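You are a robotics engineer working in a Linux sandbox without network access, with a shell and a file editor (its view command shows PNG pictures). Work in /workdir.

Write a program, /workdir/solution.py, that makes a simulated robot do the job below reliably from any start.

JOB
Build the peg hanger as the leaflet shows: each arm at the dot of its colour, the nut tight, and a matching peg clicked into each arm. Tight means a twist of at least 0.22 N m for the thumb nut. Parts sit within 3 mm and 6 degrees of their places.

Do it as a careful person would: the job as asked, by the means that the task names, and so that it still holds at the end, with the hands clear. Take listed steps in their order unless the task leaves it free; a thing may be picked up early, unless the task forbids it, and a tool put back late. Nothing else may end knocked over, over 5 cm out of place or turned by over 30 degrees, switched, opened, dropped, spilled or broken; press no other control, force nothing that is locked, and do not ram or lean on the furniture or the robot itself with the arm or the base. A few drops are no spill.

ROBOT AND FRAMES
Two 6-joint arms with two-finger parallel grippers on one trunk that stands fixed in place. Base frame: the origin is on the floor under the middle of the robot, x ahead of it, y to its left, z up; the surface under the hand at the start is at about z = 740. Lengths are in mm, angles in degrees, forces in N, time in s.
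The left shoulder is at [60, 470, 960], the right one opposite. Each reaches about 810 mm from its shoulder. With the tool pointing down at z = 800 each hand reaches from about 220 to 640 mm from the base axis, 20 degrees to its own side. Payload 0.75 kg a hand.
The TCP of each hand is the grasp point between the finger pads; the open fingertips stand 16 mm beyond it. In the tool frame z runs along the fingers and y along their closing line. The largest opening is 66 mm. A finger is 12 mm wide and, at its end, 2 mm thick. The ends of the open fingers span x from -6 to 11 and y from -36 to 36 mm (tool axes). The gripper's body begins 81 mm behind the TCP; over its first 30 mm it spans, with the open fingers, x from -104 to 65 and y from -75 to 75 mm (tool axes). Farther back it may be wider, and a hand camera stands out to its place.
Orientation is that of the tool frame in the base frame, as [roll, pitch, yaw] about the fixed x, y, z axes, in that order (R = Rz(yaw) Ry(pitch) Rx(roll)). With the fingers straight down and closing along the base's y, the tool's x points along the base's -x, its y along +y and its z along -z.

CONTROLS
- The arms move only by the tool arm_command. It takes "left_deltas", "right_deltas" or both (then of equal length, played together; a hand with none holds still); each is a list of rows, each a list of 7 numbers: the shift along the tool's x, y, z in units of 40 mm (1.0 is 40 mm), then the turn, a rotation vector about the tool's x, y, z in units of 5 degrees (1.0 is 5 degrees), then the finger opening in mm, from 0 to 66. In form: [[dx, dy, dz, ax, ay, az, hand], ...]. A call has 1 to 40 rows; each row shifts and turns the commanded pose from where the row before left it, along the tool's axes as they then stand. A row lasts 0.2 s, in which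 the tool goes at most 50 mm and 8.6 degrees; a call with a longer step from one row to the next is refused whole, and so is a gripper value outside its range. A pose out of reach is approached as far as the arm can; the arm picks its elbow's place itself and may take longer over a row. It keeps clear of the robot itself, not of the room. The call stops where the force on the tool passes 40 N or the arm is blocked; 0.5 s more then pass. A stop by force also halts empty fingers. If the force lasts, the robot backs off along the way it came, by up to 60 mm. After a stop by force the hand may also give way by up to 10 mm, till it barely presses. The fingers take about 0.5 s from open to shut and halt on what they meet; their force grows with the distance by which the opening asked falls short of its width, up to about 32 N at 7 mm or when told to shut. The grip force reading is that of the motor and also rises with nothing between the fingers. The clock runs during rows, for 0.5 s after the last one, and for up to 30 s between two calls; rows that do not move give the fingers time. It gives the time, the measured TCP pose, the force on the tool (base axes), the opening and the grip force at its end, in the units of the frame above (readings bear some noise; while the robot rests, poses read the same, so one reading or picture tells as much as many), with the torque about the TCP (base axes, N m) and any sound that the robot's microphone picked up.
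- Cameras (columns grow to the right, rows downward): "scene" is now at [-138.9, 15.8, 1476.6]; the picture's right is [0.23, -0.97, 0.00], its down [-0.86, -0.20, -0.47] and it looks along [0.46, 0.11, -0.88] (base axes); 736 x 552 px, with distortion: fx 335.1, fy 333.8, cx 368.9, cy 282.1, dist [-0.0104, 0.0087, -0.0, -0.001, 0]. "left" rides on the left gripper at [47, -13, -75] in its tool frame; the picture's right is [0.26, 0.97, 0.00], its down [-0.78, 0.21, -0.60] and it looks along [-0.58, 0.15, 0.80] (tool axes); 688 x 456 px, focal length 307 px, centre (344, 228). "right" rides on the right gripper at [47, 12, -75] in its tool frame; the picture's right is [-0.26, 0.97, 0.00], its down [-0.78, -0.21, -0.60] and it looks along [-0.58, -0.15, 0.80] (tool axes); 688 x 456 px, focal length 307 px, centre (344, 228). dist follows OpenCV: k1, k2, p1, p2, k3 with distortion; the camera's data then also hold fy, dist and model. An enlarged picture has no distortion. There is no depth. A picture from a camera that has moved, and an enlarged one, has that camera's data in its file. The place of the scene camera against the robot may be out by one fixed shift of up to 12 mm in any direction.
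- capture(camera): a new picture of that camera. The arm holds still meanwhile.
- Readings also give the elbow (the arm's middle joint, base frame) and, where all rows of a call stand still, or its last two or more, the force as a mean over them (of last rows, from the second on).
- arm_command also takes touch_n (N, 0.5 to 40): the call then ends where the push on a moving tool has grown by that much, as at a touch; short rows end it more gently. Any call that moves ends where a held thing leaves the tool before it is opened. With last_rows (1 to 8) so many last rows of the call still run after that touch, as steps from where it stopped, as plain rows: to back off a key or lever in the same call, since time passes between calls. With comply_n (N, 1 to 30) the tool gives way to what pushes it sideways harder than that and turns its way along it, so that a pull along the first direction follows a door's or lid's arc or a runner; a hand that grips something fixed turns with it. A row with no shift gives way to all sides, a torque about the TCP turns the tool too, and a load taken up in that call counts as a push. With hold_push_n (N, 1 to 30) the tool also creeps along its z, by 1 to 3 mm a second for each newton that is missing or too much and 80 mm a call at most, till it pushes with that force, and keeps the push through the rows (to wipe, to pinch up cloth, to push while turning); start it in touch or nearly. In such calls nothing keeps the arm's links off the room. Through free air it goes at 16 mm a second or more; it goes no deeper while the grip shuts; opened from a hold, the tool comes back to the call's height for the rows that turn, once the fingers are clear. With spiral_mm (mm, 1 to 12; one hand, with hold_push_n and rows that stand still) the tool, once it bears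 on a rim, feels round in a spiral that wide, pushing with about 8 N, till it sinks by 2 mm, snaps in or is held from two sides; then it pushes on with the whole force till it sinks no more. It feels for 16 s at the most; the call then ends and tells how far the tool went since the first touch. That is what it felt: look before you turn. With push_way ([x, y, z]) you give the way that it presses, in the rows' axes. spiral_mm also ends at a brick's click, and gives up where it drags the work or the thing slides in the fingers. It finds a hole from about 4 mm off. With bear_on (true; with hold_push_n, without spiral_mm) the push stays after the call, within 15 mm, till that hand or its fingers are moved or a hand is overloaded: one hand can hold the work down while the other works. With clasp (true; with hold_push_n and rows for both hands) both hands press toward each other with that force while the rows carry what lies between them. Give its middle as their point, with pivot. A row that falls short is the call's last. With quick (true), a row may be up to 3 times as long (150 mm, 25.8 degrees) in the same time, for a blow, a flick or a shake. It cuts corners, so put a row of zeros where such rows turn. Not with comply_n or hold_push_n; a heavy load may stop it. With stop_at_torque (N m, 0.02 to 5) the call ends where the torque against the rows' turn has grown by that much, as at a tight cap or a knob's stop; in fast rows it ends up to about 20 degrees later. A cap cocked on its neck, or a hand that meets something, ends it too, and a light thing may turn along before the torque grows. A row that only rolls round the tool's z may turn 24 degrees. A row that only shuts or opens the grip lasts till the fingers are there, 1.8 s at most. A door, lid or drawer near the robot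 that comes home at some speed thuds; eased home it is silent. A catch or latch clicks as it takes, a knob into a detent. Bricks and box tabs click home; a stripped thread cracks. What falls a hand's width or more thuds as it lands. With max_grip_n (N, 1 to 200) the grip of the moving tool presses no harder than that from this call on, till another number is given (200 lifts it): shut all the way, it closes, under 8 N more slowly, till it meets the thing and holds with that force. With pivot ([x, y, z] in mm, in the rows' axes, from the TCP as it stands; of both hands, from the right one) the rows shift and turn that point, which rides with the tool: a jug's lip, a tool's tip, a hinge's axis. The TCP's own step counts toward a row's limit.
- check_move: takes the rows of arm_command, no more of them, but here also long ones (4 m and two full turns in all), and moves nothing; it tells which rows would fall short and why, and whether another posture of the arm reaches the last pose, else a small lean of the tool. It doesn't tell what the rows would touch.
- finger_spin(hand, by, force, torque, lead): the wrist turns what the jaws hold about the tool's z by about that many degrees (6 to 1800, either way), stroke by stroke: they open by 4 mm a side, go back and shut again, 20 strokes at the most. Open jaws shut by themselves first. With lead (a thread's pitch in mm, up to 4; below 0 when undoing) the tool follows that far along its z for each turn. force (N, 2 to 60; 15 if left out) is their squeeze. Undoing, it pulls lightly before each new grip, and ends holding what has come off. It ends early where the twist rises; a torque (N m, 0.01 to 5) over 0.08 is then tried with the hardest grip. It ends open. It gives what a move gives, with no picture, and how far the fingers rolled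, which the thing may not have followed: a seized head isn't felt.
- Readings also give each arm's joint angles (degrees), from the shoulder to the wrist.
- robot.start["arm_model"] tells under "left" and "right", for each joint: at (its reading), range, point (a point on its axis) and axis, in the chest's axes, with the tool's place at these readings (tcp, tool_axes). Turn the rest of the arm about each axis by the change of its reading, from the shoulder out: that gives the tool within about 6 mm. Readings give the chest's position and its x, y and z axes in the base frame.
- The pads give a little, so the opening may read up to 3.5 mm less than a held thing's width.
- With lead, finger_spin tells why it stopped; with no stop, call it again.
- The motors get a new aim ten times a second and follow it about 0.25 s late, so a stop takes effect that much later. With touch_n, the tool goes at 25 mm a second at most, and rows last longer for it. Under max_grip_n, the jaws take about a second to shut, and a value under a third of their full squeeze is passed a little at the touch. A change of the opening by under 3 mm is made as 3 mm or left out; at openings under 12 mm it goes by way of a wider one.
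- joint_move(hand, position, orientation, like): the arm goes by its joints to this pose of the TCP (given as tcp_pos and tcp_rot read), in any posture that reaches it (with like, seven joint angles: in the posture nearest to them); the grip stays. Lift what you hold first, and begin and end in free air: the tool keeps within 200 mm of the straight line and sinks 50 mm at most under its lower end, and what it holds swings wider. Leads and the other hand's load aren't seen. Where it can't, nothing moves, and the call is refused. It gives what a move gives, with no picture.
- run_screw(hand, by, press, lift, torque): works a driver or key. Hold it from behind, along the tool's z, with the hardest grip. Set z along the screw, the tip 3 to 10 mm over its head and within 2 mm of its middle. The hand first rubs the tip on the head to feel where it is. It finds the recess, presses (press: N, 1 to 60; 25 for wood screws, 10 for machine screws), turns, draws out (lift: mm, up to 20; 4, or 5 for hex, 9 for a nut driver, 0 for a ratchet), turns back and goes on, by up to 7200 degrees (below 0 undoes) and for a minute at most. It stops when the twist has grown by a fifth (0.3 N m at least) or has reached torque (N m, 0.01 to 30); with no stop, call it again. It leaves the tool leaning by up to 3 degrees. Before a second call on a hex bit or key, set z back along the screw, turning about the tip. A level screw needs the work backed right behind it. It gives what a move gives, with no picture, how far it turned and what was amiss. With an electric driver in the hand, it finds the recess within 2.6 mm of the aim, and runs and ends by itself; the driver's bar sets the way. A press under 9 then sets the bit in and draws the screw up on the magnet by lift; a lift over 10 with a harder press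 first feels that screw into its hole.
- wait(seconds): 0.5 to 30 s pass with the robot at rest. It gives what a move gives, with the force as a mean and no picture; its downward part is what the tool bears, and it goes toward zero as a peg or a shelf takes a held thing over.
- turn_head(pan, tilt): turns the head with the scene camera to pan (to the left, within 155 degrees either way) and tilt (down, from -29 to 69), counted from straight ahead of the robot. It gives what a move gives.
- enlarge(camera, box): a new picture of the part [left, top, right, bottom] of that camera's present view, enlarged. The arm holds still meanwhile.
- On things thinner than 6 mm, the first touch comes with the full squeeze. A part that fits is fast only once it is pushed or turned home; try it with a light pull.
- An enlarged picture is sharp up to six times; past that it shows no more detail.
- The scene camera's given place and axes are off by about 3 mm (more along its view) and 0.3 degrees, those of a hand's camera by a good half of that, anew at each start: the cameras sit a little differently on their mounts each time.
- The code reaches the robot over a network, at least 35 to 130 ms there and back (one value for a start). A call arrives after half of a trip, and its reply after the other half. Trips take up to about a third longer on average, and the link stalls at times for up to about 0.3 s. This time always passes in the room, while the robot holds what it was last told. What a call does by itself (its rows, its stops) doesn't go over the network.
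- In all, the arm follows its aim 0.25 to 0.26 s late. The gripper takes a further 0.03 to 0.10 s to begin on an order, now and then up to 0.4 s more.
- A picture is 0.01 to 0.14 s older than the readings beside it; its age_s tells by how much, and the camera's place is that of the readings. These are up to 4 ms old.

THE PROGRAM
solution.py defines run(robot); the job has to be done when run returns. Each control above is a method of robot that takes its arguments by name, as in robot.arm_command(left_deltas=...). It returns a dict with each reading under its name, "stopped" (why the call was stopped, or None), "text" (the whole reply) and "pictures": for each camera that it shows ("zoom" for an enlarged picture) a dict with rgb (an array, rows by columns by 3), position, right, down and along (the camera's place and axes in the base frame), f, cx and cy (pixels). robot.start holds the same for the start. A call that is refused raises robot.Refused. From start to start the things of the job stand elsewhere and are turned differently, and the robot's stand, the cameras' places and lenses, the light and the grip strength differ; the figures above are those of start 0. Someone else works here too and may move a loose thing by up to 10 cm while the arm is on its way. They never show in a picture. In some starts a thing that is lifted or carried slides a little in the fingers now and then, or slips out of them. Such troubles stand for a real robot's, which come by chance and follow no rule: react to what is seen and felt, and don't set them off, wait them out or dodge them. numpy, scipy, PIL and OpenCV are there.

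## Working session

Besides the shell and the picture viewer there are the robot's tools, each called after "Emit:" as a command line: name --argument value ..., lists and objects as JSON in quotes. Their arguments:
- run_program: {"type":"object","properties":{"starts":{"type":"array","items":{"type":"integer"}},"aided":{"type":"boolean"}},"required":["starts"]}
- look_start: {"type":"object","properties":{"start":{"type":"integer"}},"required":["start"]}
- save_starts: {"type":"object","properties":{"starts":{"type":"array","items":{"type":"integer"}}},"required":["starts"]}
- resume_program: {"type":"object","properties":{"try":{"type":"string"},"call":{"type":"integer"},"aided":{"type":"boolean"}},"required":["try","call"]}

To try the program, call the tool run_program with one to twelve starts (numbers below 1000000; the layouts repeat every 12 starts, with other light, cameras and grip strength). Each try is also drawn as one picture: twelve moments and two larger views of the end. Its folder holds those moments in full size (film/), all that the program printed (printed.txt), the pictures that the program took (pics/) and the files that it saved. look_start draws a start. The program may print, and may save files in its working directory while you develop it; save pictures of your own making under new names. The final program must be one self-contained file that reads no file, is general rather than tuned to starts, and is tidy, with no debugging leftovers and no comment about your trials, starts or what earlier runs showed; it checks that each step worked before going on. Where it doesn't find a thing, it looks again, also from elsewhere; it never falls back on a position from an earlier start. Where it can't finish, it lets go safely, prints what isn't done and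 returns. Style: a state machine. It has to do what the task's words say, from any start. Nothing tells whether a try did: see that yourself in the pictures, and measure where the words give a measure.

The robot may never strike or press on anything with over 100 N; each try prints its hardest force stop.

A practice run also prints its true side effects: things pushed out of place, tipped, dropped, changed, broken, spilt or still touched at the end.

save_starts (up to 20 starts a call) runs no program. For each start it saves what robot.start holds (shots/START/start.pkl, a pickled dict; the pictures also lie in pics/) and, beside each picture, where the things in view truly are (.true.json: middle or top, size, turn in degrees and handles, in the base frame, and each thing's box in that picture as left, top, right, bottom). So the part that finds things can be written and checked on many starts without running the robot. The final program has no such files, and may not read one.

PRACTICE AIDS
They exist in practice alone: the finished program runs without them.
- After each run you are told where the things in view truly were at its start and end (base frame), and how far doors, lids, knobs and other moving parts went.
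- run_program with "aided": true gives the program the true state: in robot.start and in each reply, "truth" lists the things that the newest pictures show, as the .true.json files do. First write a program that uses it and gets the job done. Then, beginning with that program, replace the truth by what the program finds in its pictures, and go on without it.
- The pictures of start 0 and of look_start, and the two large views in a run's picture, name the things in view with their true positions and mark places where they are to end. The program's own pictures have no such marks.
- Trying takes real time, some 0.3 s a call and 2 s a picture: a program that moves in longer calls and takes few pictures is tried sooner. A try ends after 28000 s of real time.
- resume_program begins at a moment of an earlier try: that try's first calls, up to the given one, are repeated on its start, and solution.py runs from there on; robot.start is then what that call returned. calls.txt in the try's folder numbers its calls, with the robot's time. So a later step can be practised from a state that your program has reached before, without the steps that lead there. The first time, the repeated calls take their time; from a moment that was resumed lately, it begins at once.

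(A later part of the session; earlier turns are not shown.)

```bash
cd /workdir && cat src/60_world.py src/50_planning.py
```

```text
# ---------------------------------------------------------------- what is where

class World:
    """The fixtures, the seats and the loose parts, as the cameras last showed them."""

    PLATFORM = Thing(Shape([box((-200, 185), (-700, 700), (TABLE, 865))]), np.eye(4))
    PLAY = (1.5, 1.5, 0.05, 0.1, 0.1, 2)
    SLIPS = [pose(rot_y(pivot), (x, 0, z)) for pivot in (0, 6, -6, 12, -12, 20, -20, 30, -30, 42, -42)
             for x in (0, 4, -4, 9, -9) for z in (0, 4, -4, 9, -9)]

    def __init__(self, eyes, hands, hub, colours, leaflet):
        self.eyes, self.hands = eyes, hands
        self.hub, self.stand = Thing(hub_shape(colours), hub), Thing(stand_shape(), hub)
        self.leaflet, self.rack = leaflet and Thing(*leaflet), None
        self.seats, self.loose, self.disturbed = seats_on(self.hub, colours), [], False

    @property
    def parts(self):
        return self.loose + [seat.part for seat in self.seats if seat.part]

    @property
    def nut(self):
        return next(seat for seat in self.seats if seat.kind is Nut)

    def items(self, *without):
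        things = [self.PLATFORM, self.hub, self.stand, self.leaflet, self.rack] + self.parts
        return [thing.item for thing in things if thing and thing not in without]

    def room(self, *without):
        return Room(self.items(*without, *(hand.load for hand in self.hands.values())))

    def hand_bodies(self, view):
        return [item for side, hand in self.hands.items() for item in hand.bodies[:2 if side == view.camera else None]]

    def blockers(self, view, *without):
        """Everything that may hide a part from a camera."""
        return self.items(self.leaflet, *without) + self.hand_bodies(view)

    def ground(self, view, pixel):
        """The height of the surface on which a part seen at a pixel would lie."""
        for thing, height in ((self.stand, HUB_TOP + STAND_FLOOR), (self.rack, RACK_TOP)):
            if thing and thing.shape.distance(apply(inverse(thing.frame), view.on_plane(pixel, height + 6) - 11 * UP)) < 0:
                return height
        return TABLE

    def refit(self, view, thing, sigmas, start=None, reaches=(3.0, 1.5, 0.8, 0.5)):
        """Fit a thing near a pose that is off by about these sigmas."""
        start = thing.frame if start is None else start
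        return fit_shape([(view, self.blockers(view, thing))], thing.shape, start, thing.loosely(start, sigmas), reaches)

    def survey(self, sign):
        """Look over the left (1) or right (-1) half of the table for loose parts."""
        corners = [(x, sign * y, TABLE) for x, far in ((230, 540), (840, 580)) for y in (-50, far)]
        view = self.eyes.zoom("scene", np.array(corners), 0)
        for part in list(self.loose):
            if view.inside(view.pixels(part.corners)).all():
                start = part.frame
                fit = self.refit(view, part, (4, 4, 4, 0.5, 0.5, 2), reaches=(4.0, 2.0))
                if not fit.good(0.4, 15) or norm(level_with(view, part, fit.frame, start)[:3, 3] - start[:3, 3]) > 7:
                    self.loose.remove(part)
        self.discover(view)

    def discover(self, view):
        """Add the parts that a picture shows and that are not yet known."""
        known = [(Shape([lathe([(46, STAND_FLOOR), (46, 0)])]), self.hub.frame)] + self.items(self.stand, self.rack)
        found = find_parts(view, self.ground, self.blockers(view), known, 0.15 if self.disturbed else 0.4)
        self.loose += found
        self.line_up([part for part in found if isinstance(part, Peg) and lean_of(part.frame) < 10])

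    def line_up(self, pegs):
        """Pegs stand with their jaws along the rack, whose place and direction follow from theirs."""
        if self.rack is None and len(pegs) > 4:
            places = np.array([peg.frame[:3, 3] for peg in pegs])
            yaw = min(range(180), key=lambda yaw: np.ptp(places @ rot_z(yaw)[:, 1]))
            local = places @ rot_z(yaw)
            (left, near, _), (right, far, _) = local.min(0) - 25, local.max(0) + 25
            self.rack = Thing(Shape([box((left, right), (near, far), (TABLE, RACK_TOP - 2))]), upright(yaw, (0, 0, 0)))
        for peg in pegs:
            peg.frame = upright(heading((self.rack or peg).frame), [*peg.frame[:2, 3], RACK_TOP])

    def close_fit(self, view, part, frame):
        """Fit a part near a pose, in a picture from close by. A fit that strays in height counts for less."""
        blockers = self.blockers(view, part)
        start = slide_search(view, part.shape, frame, 14, blockers)[0]
        if part.settled(frame):
            sigmas = (6, 6, 1 if isinstance(part, Peg) else 2.5, 0.6, 0.6, 6)
            fit = self.refit(view, part, sigmas, level_with(view, part, start, frame))
        else:
            fit = self.refit(view, part, (3, 3, 3, 4, 4, 4), start)
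        fit.share *= ramp(abs(part.bottom(fit.frame) - part.bottom(frame)), 22, 9)
        return fit

    def look_closely(self, hand, part):
        """Measure a part that a hand is about to take with that hand's camera."""
        view = self.eyes.zoom(hand.side, part.corners, 14)
        fit = self.close_fit(view, part, part.frame)
        if part.toppled and not fit.good(0.85) and not any(other.load for other in self.hands.values()):
            rival = max((self.close_fit(view, part, frame) for frame in part.rolled()), key=lambda fit: fit.share)
            if rival.good(max(fit.share + 0.05, 0.6)) and norm(unrot(rival.frame[:3, :3] @ fit.frame[:3, :3].T)) > 45:
                part.frame = rival.frame
                raise Setback(f"the {part.name} lies otherwise than it seemed")
        if not fit.good(0.55):
            raise Setback(f"the {part.name} is not where it was")
        part.frame = fit.frame

    def realign(self):
        """Measure the seated arms again: they have play in their slots, and so has the hub in the stand."""
        view = self.eyes.zoom("scene", self.stand.corners, 0)
        for seat in self.seats:
            if seat.kind is Peg:
                arm = seat.host
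                starts = [self.hub.frame @ pose(rot_z(yaw)) @ inverse(self.hub.frame) @ arm.frame for yaw in (0, 3, -3, 6, -6)]
                fit = max((self.refit(view, arm, self.PLAY, start) for start in starts), key=lambda fit: fit.share)
                arm.frame = fit.frame if fit.good(0.55) else arm.frame
                if seat.done:
                    seat.part.frame = upright(heading(seat.part.frame), seat.frame[:3, 3])

    def watch(self, seat, part, cameras):
        """Pictures of a part at its seat, with the seat's host measured anew and each camera lined up on it."""
        host, sights = seat.host, []
        for camera in cameras:
            view = self.eyes.zoom(camera, np.vstack([part.corners, host.corners]), 10)
            if camera == "scene":
                fit = self.refit(view, host, self.PLAY)
                host.frame = fit.frame if fit.good(0.55) else host.frame
            else:
                start = slide_search(view, host.shape, host.frame, 6, self.blockers(view, host))[0]
                fit = self.refit(view, host, (2, 2, 2, 0.2, 0.2, 0.3), start)
                if fit.good(0.5):
                    anchor = apply(inverse(host.frame), seat.frame[:3, 3])
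                    view.frame = shifted(view.frame, seat.frame[:3, 3] - apply(fit.frame, anchor))
                elif self.hands[camera].load:
                    continue
                else:
                    view.doubt = 1.2
            sights.append((view, self.blockers(view, part)))
        return sights

    def locate(self, hand, seat):
        """Measure a load over its seat from the head and from the other hand; it may have slid or swung in the grip."""
        part, pinch = hand.load, hand.frame @ pose(None, PINCH)
        if not hand.gripping:
            raise Setback(f"the {part.name} has fallen")
        sights = self.watch(seat, part, [camera for camera in Eyes.CAMERAS if camera != hand.side or seat.kind is Peg])

        def refine(start):
            return fit_shape(sights, part.shape, start, about(inverse(start) @ pinch, (2, 1, 2, 1.2, 4, 1.2)))

        fit = refine(part.frame)
        if not fit.good(0.62) and not seat.plugged(part):
            evidence = Evidence(sights, part.shape)
            starts = sorted((pinch @ slip @ inverse(pinch) @ part.frame for slip in self.SLIPS), key=evidence)
            slipped = max(map(refine, starts[-3:]), key=lambda fit: fit.share * evidence(fit.frame))
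            if slipped.share * evidence(slipped.frame) > 1.15 * fit.share * evidence(fit.frame):
                fit = slipped
        if not fit.good(0.36):
            raise Setback(f"the {part.name} has slipped in the {hand.side} hand")
        hand.hold, part.frame = inverse(hand.frame) @ fit.frame, fit.frame

    def inspect(self, seat):
        """Measure the part in a seat with all cameras. Returns whether it is there at all."""
        part, fits = seat.part, []
        sights = self.watch(seat, part, Eyes.CAMERAS)
        home = seat.frame if seat.kind is Arm else upright(heading(part.frame), seat.frame[:3, 3])
        starts = [home, part.frame, raised(home, 5), raised(home, seat.entry)]
        if seat.kind is Nut:
            starts = [start @ pose(rot_z(yaw)) for start in (part.frame, *starts[2:], home) for yaw in (0, 15, 30)]
        for start in starts:
            fits.append(fit_shape(sights, part.shape, start, part.loosely(start, (1.5, 1.5, 4, 3, 3, 4))))
            if fits[-1].good(0.65):
                break
        fit = max(fits, key=lambda fit: fit.share)
        part.frame = fit.frame
        return fit.good(0.42)


# ---------------------------------------------------------------- choosing hands and grips

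class Hold:
    """A hand at a part that has some pose. It comes at the part as `approach` has it and ends up with `grip`."""

    def __init__(self, hand, approach, frame, cost):
        self.hand, self.approach, self.frame, self.cost = hand, approach, frame, cost
        self.grip, self.opening, self.free = approach.square, approach.opening, None
        self.key = hand.side, self.grip

    def tool_at(self, frame):
        return frame @ self.approach.frame

    @property
    def tool(self):
        return self.tool_at(self.frame)


def strain(links, angles):
    """How badly a posture suits fine work: stretched, near a joint limit or twisted."""
    room = links.room(angles)
    stretch = np.maximum(60 + Links.STRAIGHT - angles[..., 2], 0) / 17
    cost = (stretch ** 2 + (np.maximum(28 - angles[..., 4], 0) / 12) ** 2 + (np.maximum(9 - room, 0) / 6) ** 2
            + np.abs(angles[..., 3]) / 120 + np.abs(angles[..., 5]) / 150)
    return np.where(room > 1.5, cost, np.inf)


class Planner:
    """Finds the way of one part to a goal: in one hand, by way of the table, or from hand to hand."""

    SPOTS = [(x, y) for x in (305, 360, 420) for y in range(-240, 241, 60)]
    MEETING = (370, 0, 960)
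    SKEWS = [(yaw, roll) for yaw in (0, 14, -14, 27, -27, 40, -40, 52, -52) for roll in (0, 8, -8, 16, -16, 24, -24)]

    def __init__(self, hands, room, part, failed=()):
        self.hands, self.room, self.part, self.failed = hands, room, part, failed

    def holds(self, frames, keys, costs=0.0):
        """The holds within reach at some poses of the part, for some (side, grip) pairs, cheapest first."""
        frames, found = np.array(frames), []
        for hand in self.hands.values():
            grips = [grip for side, grip in keys if side == hand.side]
            if grips and len(frames):
                tools = frames[:, None] @ np.array([grip.frame for grip in grips])
                cost = strain(hand.links, hand.links.solve(tools)) + np.reshape(costs, (-1, 1))
                cost += [sum(grip.likeness(other) for side, other in self.failed if side == hand.side) for grip in grips]
                found += [Hold(hand, grips[g], frames[f], cost[f, g]) for f, g in np.argwhere(cost < 20)]
        return sorted(found, key=lambda hold: hold.cost)

    def either_hand(self, grips):
        return list(itertools.product(self.hands, grips))

    def takes(self, skews):
        """The best free holds that pick the part up where it is, with the fingers closing about level."""
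        part, found = self.part, []
        grips = [grip for grip in part.grips if abs(part.frame[2, :3] @ grip.frame[:3, 1]) < 0.5]
        for yaw, roll in skews:
            turned = [part.askew(grip, yaw, roll) for grip in grips if abs(yaw) <= grip.swivel] if yaw or roll else grips
            found += self.holds([part.frame], self.either_hand(turned), bool(yaw or roll) + abs(yaw) / 16 + (roll / 10) ** 2)
        return self.best_of_each(sorted(found, key=lambda hold: hold.cost))

    def free(self, hold):
        """Whether the hand fits there, open and shut, and can lift from there."""
        if hold.free is None:
            hand, tool = hold.hand, hold.tool
            hold.free = (all(self.room.hand_clearance(hand.gripper, tool, opening)[0] >= 0
                             for opening in (hold.opening, hold.grip.width))
                         and hand.links.room(hand.links.solve(raised(tool, 45))) > -2)
            if hold.free and hold.approach is not hold.grip:
                cloud = apply(inverse(hold.frame) @ tool, hand.gripper.cloud(hold.opening))
                swept = apply_all(np.array([hold.frame, tool @ inverse(hold.grip.frame)]), self.part.points)
                before, after = (self.room.height(swept) > TABLE + 5).sum(1)
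                hold.free = self.part.shape.distance(cloud).min() > 2.5 and after <= before
        return hold.free

    def best_of_each(self, holds):
        """For each hand and grip, the cheapest hold that is free."""
        best = {}
        for hold in holds:
            if hold.key not in best and self.free(hold):
                best[hold.key] = hold
        return best

    def linked(self, frames, ends):
        """For each pose of the part, the (cost, hold there, end) that lead on to one of the ends, cheapest first."""
        links = {frame.tobytes(): [] for frame in frames}
        for hold in self.holds(frames, ends):
            end = ends[hold.key]
            links[hold.frame.tobytes()].append((hold.cost + hold.grip.cost + end.cost, hold, end))
        return [sorted(links[frame.tobytes()], key=lambda link: link[0]) for frame in frames]

    def direct(self, takes, puts):
        for key in takes.keys() & puts.keys():
            yield takes[key].cost + takes[key].grip.cost + puts[key].cost, [takes[key], puts[key]]

    def table_poses(self, rests):
        part = self.part
        frames = [part.laid(rest, yaw, spot, TABLE) for rest in rests for spot in self.SPOTS for yaw in range(0, 360, 20)]
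        points = apply_all(np.array(frames), part.points[::5])
        return [frame for frame, height in zip(frames, self.room.height(points, 2).max(1)) if height < TABLE + 15]

    def by_table(self, takes, puts):
        frames = self.table_poses(self.part.rests[:1])
        pairs = [(downs, ups) for downs, ups in zip(self.linked(frames, takes), self.linked(frames, puts)) if downs and ups]
        for downs, ups in sorted(pairs, key=lambda pair: pair[0][0][0] + pair[1][0][0])[:25]:
            down, up = (next((link for link in links if self.free(link[1])), None) for links in (downs, ups))
            if down and up:
                yield down[0] + up[0] + 4, [down[2], down[1], up[1], up[2]]

    def apart(self, giver, taker):
        """Whether two hands can hold the part together, the one coming and the other leaving."""
        for back_giver, back_taker in ((0, 0), (0, 15), (0, 40), (15, 0), (40, 0)):
            cloud = apply(backed(taker.grip.frame, back_taker), taker.hand.gripper.cloud(taker.grip.opening))
            for opening in (giver.grip.width, giver.grip.opening):
                bodies = giver.hand.gripper.bodies(backed(giver.grip.frame, back_giver), opening)
                for (shape, frame), margin in zip(bodies, (7, 7, 22)):
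                    if shape.distance(apply(inverse(frame), cloud)).min() < margin:
                        return False
        return True

    def by_hand(self, takes, puts):
        attitudes = self.part.airs if self.part.toppled else self.part.rests[:1]
        frames = [pose(rot_z(yaw) @ attitude, self.MEETING) for yaw in range(0, 360, 15) for attitude in attitudes]
        pairs = {}
        for gives, gets in zip(self.linked(frames, takes), self.linked(frames, puts)):
            for give, get in itertools.product(gives, gets):
                key, cost = (give[1].key, get[1].key), give[0] + get[0] + 5
                if give[1].hand is not get[1].hand and cost < pairs.get(key, (np.inf,))[0]:
                    pairs[key] = cost, [give[2], give[1], get[1], get[2]]
        for cost, holds in sorted(pairs.values(), key=lambda pair: pair[0]):
            give, get = holds[1:3]
            facing = (give.tool[1, 2] - get.tool[1, 2]) * give.hand.links.sign > 0.6
            if facing and norm(give.grip.point - get.grip.point) > 15 and self.apart(give, get):
                yield cost, holds

    def by_relay(self, takes, puts):
        """Ways from one hand to the other and back."""
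        relays = [Hold(hand, grip, None, 0) for hand in self.hands.values() for grip in self.part.grips]
        for cost, holds in itertools.islice(self.by_hand({hold.key: hold for hold in relays}, puts), 12):
            for first_cost, first in itertools.islice(self.by_hand(takes, {holds[1].key: holds[0]}), 1):
                yield first_cost + cost, first[:3] + holds[1:]

    def aside(self, hand):
        """The hold in which a hand lays its load down on a free part of the table, however it grips it."""
        grip = Grip(apply(inverse(hand.hold), PINCH), hand.hold[:3, :3].T, hand.width + 1.3, 0)
        for drop in (0, 8, 20, 40):
            for rest in self.part.rests:
                frames = [raised(frame, drop) for frame in self.table_poses([rest])]
                for best in self.best_of_each(self.holds(frames, [(hand.side, grip)])).values():
                    return best
        raise Setback(f"there is no place to put the {self.part.name} down")

    def plan(self, goals, costs):
        """The cheapest (cost, holds): one to take and one to put, and two more between them for each change of grip."""
        part, best = self.part, (np.inf, None)
        takes = self.takes(self.SKEWS[:None if part.toppled else 1])
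        puts = self.best_of_each(self.holds(goals, self.either_hand(grip for grip in part.grips if grip.precise), costs))

        def better(plans):
            return min([best, *plans], key=lambda plan: plan[0])

        best = better(self.direct(takes, puts))
        if isinstance(part, Peg):
            if best[0] > 6:
                best = better(itertools.islice(self.by_hand(takes, puts), 1))
            if best[0] > 22:
                best = better(itertools.islice(self.by_relay(takes, puts), 2))
        elif part.toppled:
            upright_again = self.best_of_each(self.holds(self.table_poses(part.rests[:1]), self.either_hand(part.grips)))
            best = better(itertools.islice(self.by_hand(takes, upright_again), 1))
        elif best[0] > 6:
            best = better(self.by_table(takes, puts))
            if best[0] > 14 and isinstance(part, Arm):
                best = better(self.by_table(self.takes(self.SKEWS), puts))
        return best


# ---------------------------------------------------------------- the places that the leaflet gives the parts

class Seat:
    """A place for one part on the hub or on a seated arm, filled in a step of the leaflet.

    `entry` is how far above its place the part starts to go in; `bite` further down it is surely in.
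    `slack` is how far beside its place the cameras may show a part that is in.
    """

    def __init__(self, step, kind, colour, base, local, entry, bite):
        self.step, self.kind, self.colour, self.name = step, kind, colour, kind(colour).name
        self.base, self.local, self.entry, self.bite = base, local, entry, bite
        self.slack, self.part, self.done = 4.0 if kind in (Disc, Nut) else 2.5, None, False

    @property
    def host(self):
        return self.base.part if isinstance(self.base, Seat) else self.base

    @property
    def frame(self):
        frame = (self.host or self.base).frame @ self.local
        return upright(heading(frame), frame[:3, 3])

    def takes(self, part):
        return isinstance(part, self.kind) and part.colour == self.colour

    def gap(self, part):
        """How far the part's tip is above its place."""
        return apply(part.frame, part.tip)[2] - apply(self.frame, part.tip)[2]

    def offset(self, part):
        """How far the part's tip is beside its place."""
        return norm((apply(part.frame, part.tip) - apply(self.frame, part.tip))[:2])

    def bites(self, part):
        return self.gap(part) < self.entry - self.bite

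    def entered(self, part):
        """Whether the part is going in. The deeper it is, the less it can be anywhere else."""
        return self.bites(part) and self.offset(part) < self.slack + 0.4 * (self.entry - self.bite - self.gap(part))

    def plugged(self, part):
        """Whether a peg's pin is in this socket. It sticks there: pulling the peg would lift the hanger."""
        return self.kind is Peg and self.bites(part) and self.offset(part) < 7

    def holds(self, part):
        highest = Nut.THREAD + 2.5 if self.kind is Nut else 1.6
        return -2 < self.gap(part) < highest and self.offset(part) < self.slack and lean_of(part.frame) < 5

    def goals(self):
        """The poses in which the part may be let go, and what each costs."""
        if self.kind is Arm:
            return [self.frame, raised(self.frame, 7.8), raised(self.frame, 7.8) @ pose(rot_y(-4))], [0, 1, 2]
        yaws = np.arange(0, {Peg: 360, Nut: 45, Disc: 15}[self.kind], 7.5)
        frames = [self.frame @ upright(yaw, Nut.THREAD * (self.kind is Nut) * UP) for yaw in yaws]
        return frames, [2.5 * (self.kind is Peg and yaw % 180 > 0) for yaw in yaws]


def seats_on(hub, colours):
    arms = [Seat(2 if colour in COLOURS[:2] else 3, Arm, colour, hub, upright(45 * k, rot_z(45 * k) @ SLOT), -SLOT[2], 3)
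            for k, colour in enumerate(colours)]
    pegs = [Seat(arm.step + 4, Peg, arm.colour, arm, pose(None, Arm.SOCKET), Peg.PIN, 2) for arm in arms]
    disc = Seat(4, Disc, "dark", hub, np.eye(4), STUD_TOP, 3)
    nut = Seat(5, Nut, "teal", disc, pose(None, Disc.HEIGHT * UP), STUD_TOP - Disc.HEIGHT, 3)
    return sorted(arms + [disc, nut] + pegs, key=lambda seat: (seat.step, -seat.frame[0, 3]))
```

```bash
cd /workdir && cat src/00_head.py src/40_hand.py src/45_eyes.py
```

```text
"""Build the peg hanger with two soft arms, guided by model-based vision."""
import copy
import itertools

import cv2
import numpy as np
from scipy.spatial import ConvexHull
from scipy.spatial.transform import Rotation


# ---------------------------------------------------------------- rigid motions (mm, degrees)

def sin(angle):
    return np.sin(np.radians(angle))


def cos(angle):
    return np.cos(np.radians(angle))


def wrap(angle):
    return (angle + 180) % 360 - 180


def bearing(v):
    return np.degrees(np.arctan2(v[1], v[0]))


def norm(v):
    return float(np.linalg.norm(v))


def unit(v):
    return np.asarray(v, float) / np.maximum(np.linalg.norm(v, axis=-1, keepdims=True), 1e-9)


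def angle_between(a, b):
    return np.degrees(np.arccos(np.clip(unit(a) @ unit(b), -1, 1)))


def rot(vector):
    return cv2.Rodrigues(np.radians(np.asarray(vector, float)))[0]


def unrot(matrix):
    return np.degrees(Rotation.from_matrix(matrix).as_rotvec())


def rot_x(angle):
    return rot([angle, 0, 0])


def rot_y(angle):
    return rot([0, angle, 0])


def rot_z(angle):
    return rot([0, 0, angle])


def pose(rotation=None, position=(0, 0, 0)):
    frame = np.eye(4)
    if rotation is not None:
        frame[:3, :3] = rotation
    frame[:3, 3] = position
    return frame


def inverse(frame):
    return pose(frame[:3, :3].T, -frame[:3, :3].T @ frame[:3, 3])


def apply(frame, points):
    return np.asarray(points, float) @ frame[:3, :3].T + frame[:3, 3]


def apply_all(frames, points):
    return points @ np.swapaxes(frames[:, :3, :3], 1, 2) + frames[:, None, :3, 3]


def shifted(frame, shift):
    return pose(frame[:3, :3], frame[:3, 3] + shift)


def raised(frame, height):
    return shifted(frame, (0, 0, height))


def twist(frame):
    """Shift and rotation vector of a small motion."""
    return np.r_[frame[:3, 3], unrot(frame[:3, :3])]


def untwist(vector):
    return pose(rot(vector[3:]), vector[:3])


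def heading(frame):
    return bearing(frame[:3, 0])


def lean_of(frame):
    return angle_between(frame[:3, 2], UP)


def upright(yaw, position):
    return pose(rot_z(yaw), position)


def turn_onto(a, b):
    """The smallest rotation that takes direction a to direction b."""
    return rot(unit(np.cross(a, b)) * angle_between(a, b))


def about(frame, sigmas):
    """The covariance of a part's pose whose six errors are independent in a frame given in the part's axes."""
    axes = frame[:3, :3]
    carry = np.block([[axes, np.radians(np.cross(frame[:3, 3], axes.T).T)], [np.zeros((3, 3)), axes]])
    return carry @ np.diag(np.square(sigmas)) @ carry.T


UP = np.array([0.0, 0.0, 1.0])



# ---------------------------------------------------------------- driving one arm

class Setback(Exception):
    """A step did not work out; the state machine looks again and goes on from what it sees."""


def between(a, b, share):
    """The pose part of the way from a to b, along a straight line."""
    turn = rot(share * unrot(b[:3, :3] @ a[:3, :3].T))
    return pose(turn @ a[:3, :3], a[:3, 3] + share * (b[:3, 3] - a[:3, 3]))


def row_count(a, b, shift=47.0, turn=8.3):
    step = twist(inverse(a) @ b)
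    return max(1, int(np.ceil(max(norm(step[:3]) / shift, norm(step[3:]) / turn))))


def backed(tool, back, up=0.0):
    """A tool pose drawn back along the fingers and lifted."""
    return shifted(tool, up * UP - back * tool[:3, 2])


class Hand:
    """One arm. Poses and joint angles are true ones: the readings corrected by the calibration.

    The joints are soft and stick, so the motors' `aim` leads them by a modelled lag plus a learnt `bias`.
    A stop or a row that falls short moves the aim by an unknown amount; the hand is then `adrift`.
    A held part is the `load`; `hold` is its pose in the tool frame.
    """

    STIFFNESS = np.array([200.0, 250.0, 330.0, 65.0, 60.0, 10.0])
    REVERSAL_COST = np.array([0.2, 9.0, 4.0, 0.2, 0.3, 0.1])
    LIFTS = ((0, 0), (60, 0), (0, 60), (60, 60), (120, 120))
    ARCHES = ((0, 0), (4, 0), (9, 0.5), (15, 0.8), (22, 1), (32, 1))
    FOREARM = Shape([box((-32, 32), (-32, 32), (-20, Links.FOREARM + 20))])

    def __init__(self, robot, side):
        self.robot, self.side, self.gripper = robot, side, Gripper(side)
        self.model, self.links = Links(side), Links(side)
        self.offsets, self.bias, self.way = np.zeros((3, 6))
        self.opening, self.load, self.hold, self.sounds = WIDEST, None, None, ""
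        self.read(robot.start)
        self.aim, self.adrift = self.model.forward(self.reading), True
        self.parking = self.model.solve(pose(tool_axes(55 * self.links.sign, 54), (400, -400 * self.links.sign, 1020)))

    def read(self, reply):
        """Take the joint readings, refined by the finer reading of the tool's pose."""
        angles = np.delete(reply[self.side + "_joint angles"], 2)
        axes = Rotation.from_euler("xyz", reply[self.side + "_tcp_rot"], degrees=True).as_matrix()
        frame, slopes = self.model.forward(angles), self.model.jacobian(angles)
        miss = np.r_[reply[self.side + "_tcp_pos"] - frame[:3, 3], unrot(axes @ frame[:3, :3].T)]
        weighted = slopes.T / np.repeat([0.1, 0.06], 3) ** 2
        self.reading = angles + np.linalg.solve(weighted @ slopes + np.eye(6) / 0.05 ** 2, weighted @ miss)
        self.width = reply[self.side + "_grip_width"]
        self.force = np.array(reply[self.side + "_ft_force"])
        self.moment = np.array(reply[self.side + "_moment"])
        self.reply = reply
        self.sounds += str(reply.get("heard", ""))
        if self.load:
            self.load.frame = self.frame @ self.hold

    @property
    def angles(self):
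        return self.reading + self.offsets

    @property
    def frame(self):
        return self.links.forward(self.angles)

    @property
    def bodies(self):
        forearm = self.FOREARM, self.links.chain(self.angles)[1]
        return self.gripper.bodies(self.frame, self.width + 1) + [forearm]

    @property
    def cloud(self):
        """Points on the gripper and its load, in the tool frame."""
        cloud = self.gripper.cloud(max(self.opening, self.width))
        return np.vstack([cloud, apply(self.hold, self.load.points)]) if self.load else cloud

    @property
    def tip(self):
        """The leading point of the load, in the tool frame."""
        return apply(self.hold, self.load.tip)

    @property
    def gripping(self):
        return self.load is not None and self.opening == 0 and self.width > 4

    def correction(self, reading):
        """The motion that takes a pose as read to the true one."""
        return self.links.forward(reading + self.offsets) @ inverse(self.model.forward(reading))

    def solve(self, frame):
        angles = self.links.solve(frame)
        if self.links.room(angles) < -8:
            raise Setback(f"the {self.side} hand cannot reach that far")
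        return angles

    def send(self, aims, openings=None, **options):
        """Play motor aims, one row each or more where a step is too long. Returns why it stopped, or None."""
        rows = []
        for aim, opening in zip(aims, openings or [self.opening] * len(aims)):
            start, count = self.aim, 1 if options.get("quick") else row_count(self.aim, aim)
            for index in range(count):
                target = between(start, aim, (index + 1) / count)
                step = twist(inverse(self.aim) @ target).round(7)
                rows.append([*(step[:3] / 40).tolist(), *(step[3:] / 5).tolist(), float(opening)])
                self.aim, self.opening = target, opening
        stopped = None
        while rows and not stopped:
            self.read(self.robot.arm_command(**{self.side + "_deltas": rows[:40]}, **options))
            rows, stopped = rows[40:], self.reply["stopped"]
            self.adrift |= bool(stopped) or "out of reach" in self.reply["text"]
        if stopped:
            self.aim = self.model.forward(self.reading + 0.6 * self.links.lag(self.angles, 0))
        return stopped

    def move(self, aims, openings=None, **options):
        stopped = self.send(aims, openings, **options)
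        if stopped:
            raise Setback(f"the {self.side} hand was {stopped}")

    def aim_for(self, angles, way):
        """The motor aim that brings the joints, moving that way, to these angles."""
        lead = angles - self.offsets + self.links.lag(angles, way) + self.bias
        lead[2] = max(lead[2], Links.STRAIGHT + 8)
        return self.model.forward(lead)

    def learn(self, moved):
        """Update the bias from where the joints have come to rest in free air."""
        gap = self.model.solve(self.aim) - self.reading
        low, high = gap - self.links.lag(self.angles, 1), gap - self.links.lag(self.angles, -1)
        at_edge = (np.abs(self.way) == 1) & (moved * self.way > 0.03)
        self.bias = np.nan_to_num(np.where(at_edge, np.where(self.way > 0, low, high), np.clip(self.bias, low, high)))

    def aims_along(self, path):
        self.bias, aims = np.zeros(6), []
        for previous, angles in zip([self.angles] + path, path):
            self.way = np.clip((angles - previous) / 0.12, -1, 1)
            aims.append(self.aim_for(angles, self.way))
        return aims

    def follow(self, path, rest=0):
        """Move through free air along a path of joint angles."""
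        aims = self.aims_along(path)
        self.move(aims + aims[-1:] * rest)
        self.learn(self.way)
        if self.adrift or np.abs(self.bias).max() > 2.5:
            self.anchor(path[-1])

    def line(self, start, goal, step=20.0):
        """Joint angles along the straight line between two poses."""
        count = row_count(start, goal, step, step / 4)
        return [self.solve(between(start, goal, (index + 1) / count)) for index in range(count)]

    def spaced(self, path):
        """A dense path of joint angles, thinned out to one point a row."""
        frames = self.links.forward(path)
        shifts = np.linalg.norm(np.diff(frames[:, :3, 3], axis=0), axis=1)
        turned = np.degrees(np.linalg.norm(np.diff(frames[:, :3, :3], axis=0), axis=(1, 2)) / np.sqrt(2))
        rows = np.r_[0, np.cumsum(np.max([shifts / 44, turned / 7.8, np.abs(np.diff(path, axis=0)).max(1) / 12], 0))]
        marks = np.linspace(0, rows[-1], int(rows[-1]) + 2)[1:]
        return list(np.column_stack([np.interp(marks, rows, joint) for joint in path.T]))

    def ascent(self, angles, height):
        """Postures from this one straight up, as far as they are within reach."""
        frame = self.links.forward(angles)
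        path = self.links.solve(np.array([raised(frame, lift) for lift in range(0, height + 1, 10)]))
        return np.vstack([angles, path[1:][np.minimum.accumulate(self.links.room(path[1:])) > -2]])

    def route(self, room, start, goal):
        """A path between two postures that arches over the obstacles, with whatever the hand holds."""
        cloud, shares = self.cloud, np.linspace(0, 1, 49)[:, None]
        best, best_clearance = None, -np.inf
        for (rise, fall), (arch, delay) in itertools.product(self.LIFTS, self.ARCHES):
            up, down = self.ascent(start, rise), self.ascent(goal, fall)[::-1]
            path = up[-1] + (shares - delay * sin(360 * shares) / (2 * np.pi)) * (down[0] - up[-1])
            path[:, 1] -= arch * sin(180 * shares[:, 0])
            frames = self.links.forward(path)
            points, places = apply_all(frames, cloud), frames[:, :3, 3]
            close = np.linalg.norm(places[:, None] - places[[0, -1]], axis=2).min(1) < 25
            clearance = np.where(close, room.clearance(points, 0) + 1, room.clearance(points, 2))[1:-1].min()
            if clearance > best_clearance:
                best, best_clearance = np.vstack([up[:-1], path, down[1:]]), clearance
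            if clearance > 0:
                break
        if best_clearance < -10:
            raise Setback(f"the {self.side} hand has no clear way")
        return self.spaced(best)

    def travel(self, room, goal, leave=(), arrive=None, rest=1):
        """Go through the tool poses `leave`, over to the posture `goal`, and straight on to the pose `arrive`."""
        path = [self.angles]
        for frame in leave:
            path += self.line(self.links.forward(path[-1]), frame)
        if self.adrift and leave:
            self.follow(path[1:])
            path = [self.angles]
        path += self.route(room, path[-1], goal)
        if arrive is not None:
            path += self.line(self.links.forward(goal), arrive, 15)
        self.follow(path[1:], rest)

    def reachable(self, frames):
        return [frame for frame in frames if self.links.room(self.links.solve(frame)) > -6]

    def anchor(self, angles):
        """Go to joint angles in free air by an absolute move, which also tells where the motors' aim is."""
        self.bias, self.way = np.zeros((2, 6))
        aim = self.aim_for(angles, self.way)
        self.read(self.robot.joint_move(
            hand=self.side, position=aim[:3, 3].tolist(), like=np.insert(angles, 2, 0).tolist(),
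            orientation=Rotation.from_matrix(aim[:3, :3]).as_euler("xyz", degrees=True).tolist()))
        self.aim, self.adrift = aim, False

    def slopes_at(self, point):
        """The Jacobian of a point of the tool."""
        slopes = self.links.jacobian(self.angles)
        slopes[:3] += np.radians(np.cross(slopes[3:].T, self.frame[:3, :3] @ point).T)
        return slopes

    def miss(self, goal, point):
        return np.r_[apply(goal, point) - apply(self.frame, point), unrot(goal[:3, :3] @ self.frame[:3, :3].T)]

    def nudge(self, goal, point, touching=False):
        """One small step that brings a point of the tool to its place in a goal pose.

        The big joints stick most, so they turn back only where the others cannot make up for them.
        """
        slack = np.array([0.25, 0.25, 0.8, 0.7, 0.7, 0.7])
        slopes, miss = self.slopes_at(point) / slack[:, None], self.miss(goal, point) / slack
        options = []
        for frozen in ([], [1], [2], [1, 2]):
            free = slopes * ~np.isin(np.arange(6), frozen)
            step = np.linalg.solve(free.T @ free + 0.05 * np.eye(6), free.T @ miss)
            options.append((norm(slopes @ step - miss) ** 2 + self.REVERSAL_COST @ (step * self.way < -0.02), step))
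        step = min(options, key=lambda option: option[0])[1]
        self.way = np.where(np.abs(step) > 0.02, np.sign(step), self.way)
        before = self.angles
        self.move([self.aim_for(before + step, self.way)])
        if not touching:
            self.learn(self.angles - before)

    def steer(self, goal, point, level, height, tries=4):
        """Nudge until a point is within a level distance and a height of its place. Returns whether it is."""
        for remaining in range(tries, -1, -1):
            miss = self.miss(goal, point)
            if norm(miss[:2]) < level and abs(miss[2]) < height and norm(miss[3:]) < 2:
                return True
            if remaining:
                self.nudge(goal, point)
        return False

    def press(self, goal, point, force):
        """Push down with a point of the tool, keeping the tool straight over or under a goal pose."""
        def posture():
            return self.solve(raised(goal, -self.miss(goal, point)[2]))

        give = np.degrees(-force * np.degrees(0.001) * self.slopes_at(point)[2] / self.STIFFNESS)
        self.way = np.array([0, min(force, 1), 0, 0, 0, 0])
        aim = self.aim_for(posture() + give, self.way)
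        self.move([between(self.aim, aim, 0.5), aim])
        self.bias = np.clip(self.bias + 0.5 * (posture() - self.angles), -1.5, 1.5)

    def feel(self, force):
        """Press the load on a rim and feel round for the hole."""
        self.send([self.aim] * 2, hold_push_n=force, spiral_mm=4, push_way=(-UP @ self.aim[:3, :3]).tolist())
        self.adrift = True

    def stroke(self, path, wide, tight):
        """Swing back along a path with open fingers, then grip and swing forward again, all in one go."""
        aims = self.aims_along(path[-2::-1] + path[1:])
        back, forth = aims[:len(path) - 1], aims[len(path) - 1:]
        pause = [raised(self.aim, 0.1), self.aim], [back[-1], raised(back[-1], 0.1), back[-1]]
        self.move(pause[0] + back + pause[1] + forth, [wide] * (len(back) + 3) + [tight] * (len(forth) + 2), quick=True)

    def set_fingers(self, opening, **options):
        self.move([self.aim], [opening], **options)


# ---------------------------------------------------------------- cameras and their calibration

class Eyes:
    """Takes pictures with calibrated camera poses. All cameras are calibrated together on views of the hub."""

    CAMERAS = ("scene", "left", "right")

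    def __init__(self, robot, hands):
        self.robot, self.hands = robot, hands
        self.mounts = {camera: np.eye(4) for camera in self.CAMERAS}
        self.lenses = {camera: View(robot.start["pictures"][camera]) for camera in self.CAMERAS}
        self.seats = {side: inverse(hand.frame) @ self.lenses[side].frame for side, hand in hands.items()}
        self.sightings, self.known = [], np.zeros((7, 6))

    def place(self, camera, given, reading):
        correction = self.hands[camera].correction(reading) if camera in self.hands else np.eye(4)
        return correction @ given @ self.mounts[camera]

    def view(self, camera, picture):
        view = View(picture)
        view.camera, view.given = camera, view.frame
        view.reading = self.hands[camera].reading if camera in self.hands else None
        view.frame = self.place(camera, view.given, view.reading)
        return view

    def seat(self, side):
        """A hand camera's pose in its tool frame."""
        return self.seats[side] @ self.mounts[side]

    def capture(self, camera):
        self.lenses[camera] = self.view(camera, self.robot.capture(camera=camera)["pictures"][camera])
        return self.lenses[camera]

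    def outlook(self, camera, tool=None):
        """The whole view that a camera has now, or would have at a tool pose, without taking a picture."""
        lens = copy.copy(self.lenses[camera])
        if camera in self.hands:
            lens.frame = (self.hands[camera].frame if tool is None else tool) @ self.seat(camera)
        else:
            lens.frame = self.place(camera, lens.given, None)
        return lens

    def zoom(self, camera, points, margin):
        """An enlarged picture that shows the points and a margin in millimetres round them."""
        lens = self.outlook(camera)
        size = np.array([lens.width, lens.height], float)
        pixels = np.clip(lens.pixels(points), 0, size)
        low, high = pixels.min(0), pixels.max(0)
        half = size * np.clip(((high - low + 2 * margin * lens.scale(points.mean(0))) / size).max(), 1 / 6, 1) / 2
        middle = np.clip((low + high) / 2, half, size - half)
        reply = self.robot.enlarge(camera=camera, box=np.r_[middle - half, middle + half].round(1).tolist())
        return self.view(camera, reply["pictures"]["zoom"])

    def calibrate(self, view, fit, hub):
        """Add a sighting of the hub and solve for all offsets again. Returns the hub's pose."""
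        weight = np.linalg.cholesky(np.linalg.inv(fit.covariance + np.diag(np.repeat([0.2, 0.03], 3) ** 2))).T
        self.sightings.append((view.camera, view.given, view.reading, inverse(view.frame) @ fit.frame, weight))
        level = upright(heading(hub), (hub[0, 3], hub[1, 3], HUB_TOP))
        joints, mount = [0.6, 0.6, 0.6, 2, 2, 2], [1.2, 1.2, 2.5, 0.17, 0.17, 0.17]
        spread = np.array([joints, joints, [2.5] * 6, [7, 7, 7, 0.3, 0.3, 0.3], mount, mount, [99, 99, 0.2, 0.1, 0.1, 99]])

        def misses(values):
            self.known = values.reshape(7, 6).copy()
            for hand, offsets, shift in zip(self.hands.values(), self.known, self.known[2].reshape(2, 3)):
                hand.offsets, hand.links.shoulder = offsets, hand.model.shoulder + shift
            self.mounts = dict(zip(self.CAMERAS, map(untwist, self.known[3:6])))
            return np.concatenate([values / spread.ravel()] + [
                weight @ twist(inverse(self.place(camera, given, reading) @ seen) @ level @ untwist(self.known[6]))
                for camera, given, reading, seen, weight in self.sightings])

        values = np.r_[self.known[:6].ravel(), twist(inverse(level) @ hub)]
        miss = misses(values)
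        slopes = np.column_stack([(misses(values + step) - miss) * 100 for step in np.eye(len(values)) * 0.01])
        for _ in range(3):
            values = values - np.linalg.lstsq(slopes, misses(values), rcond=None)[0]
        misses(values)
        return level @ untwist(self.known[6])
```

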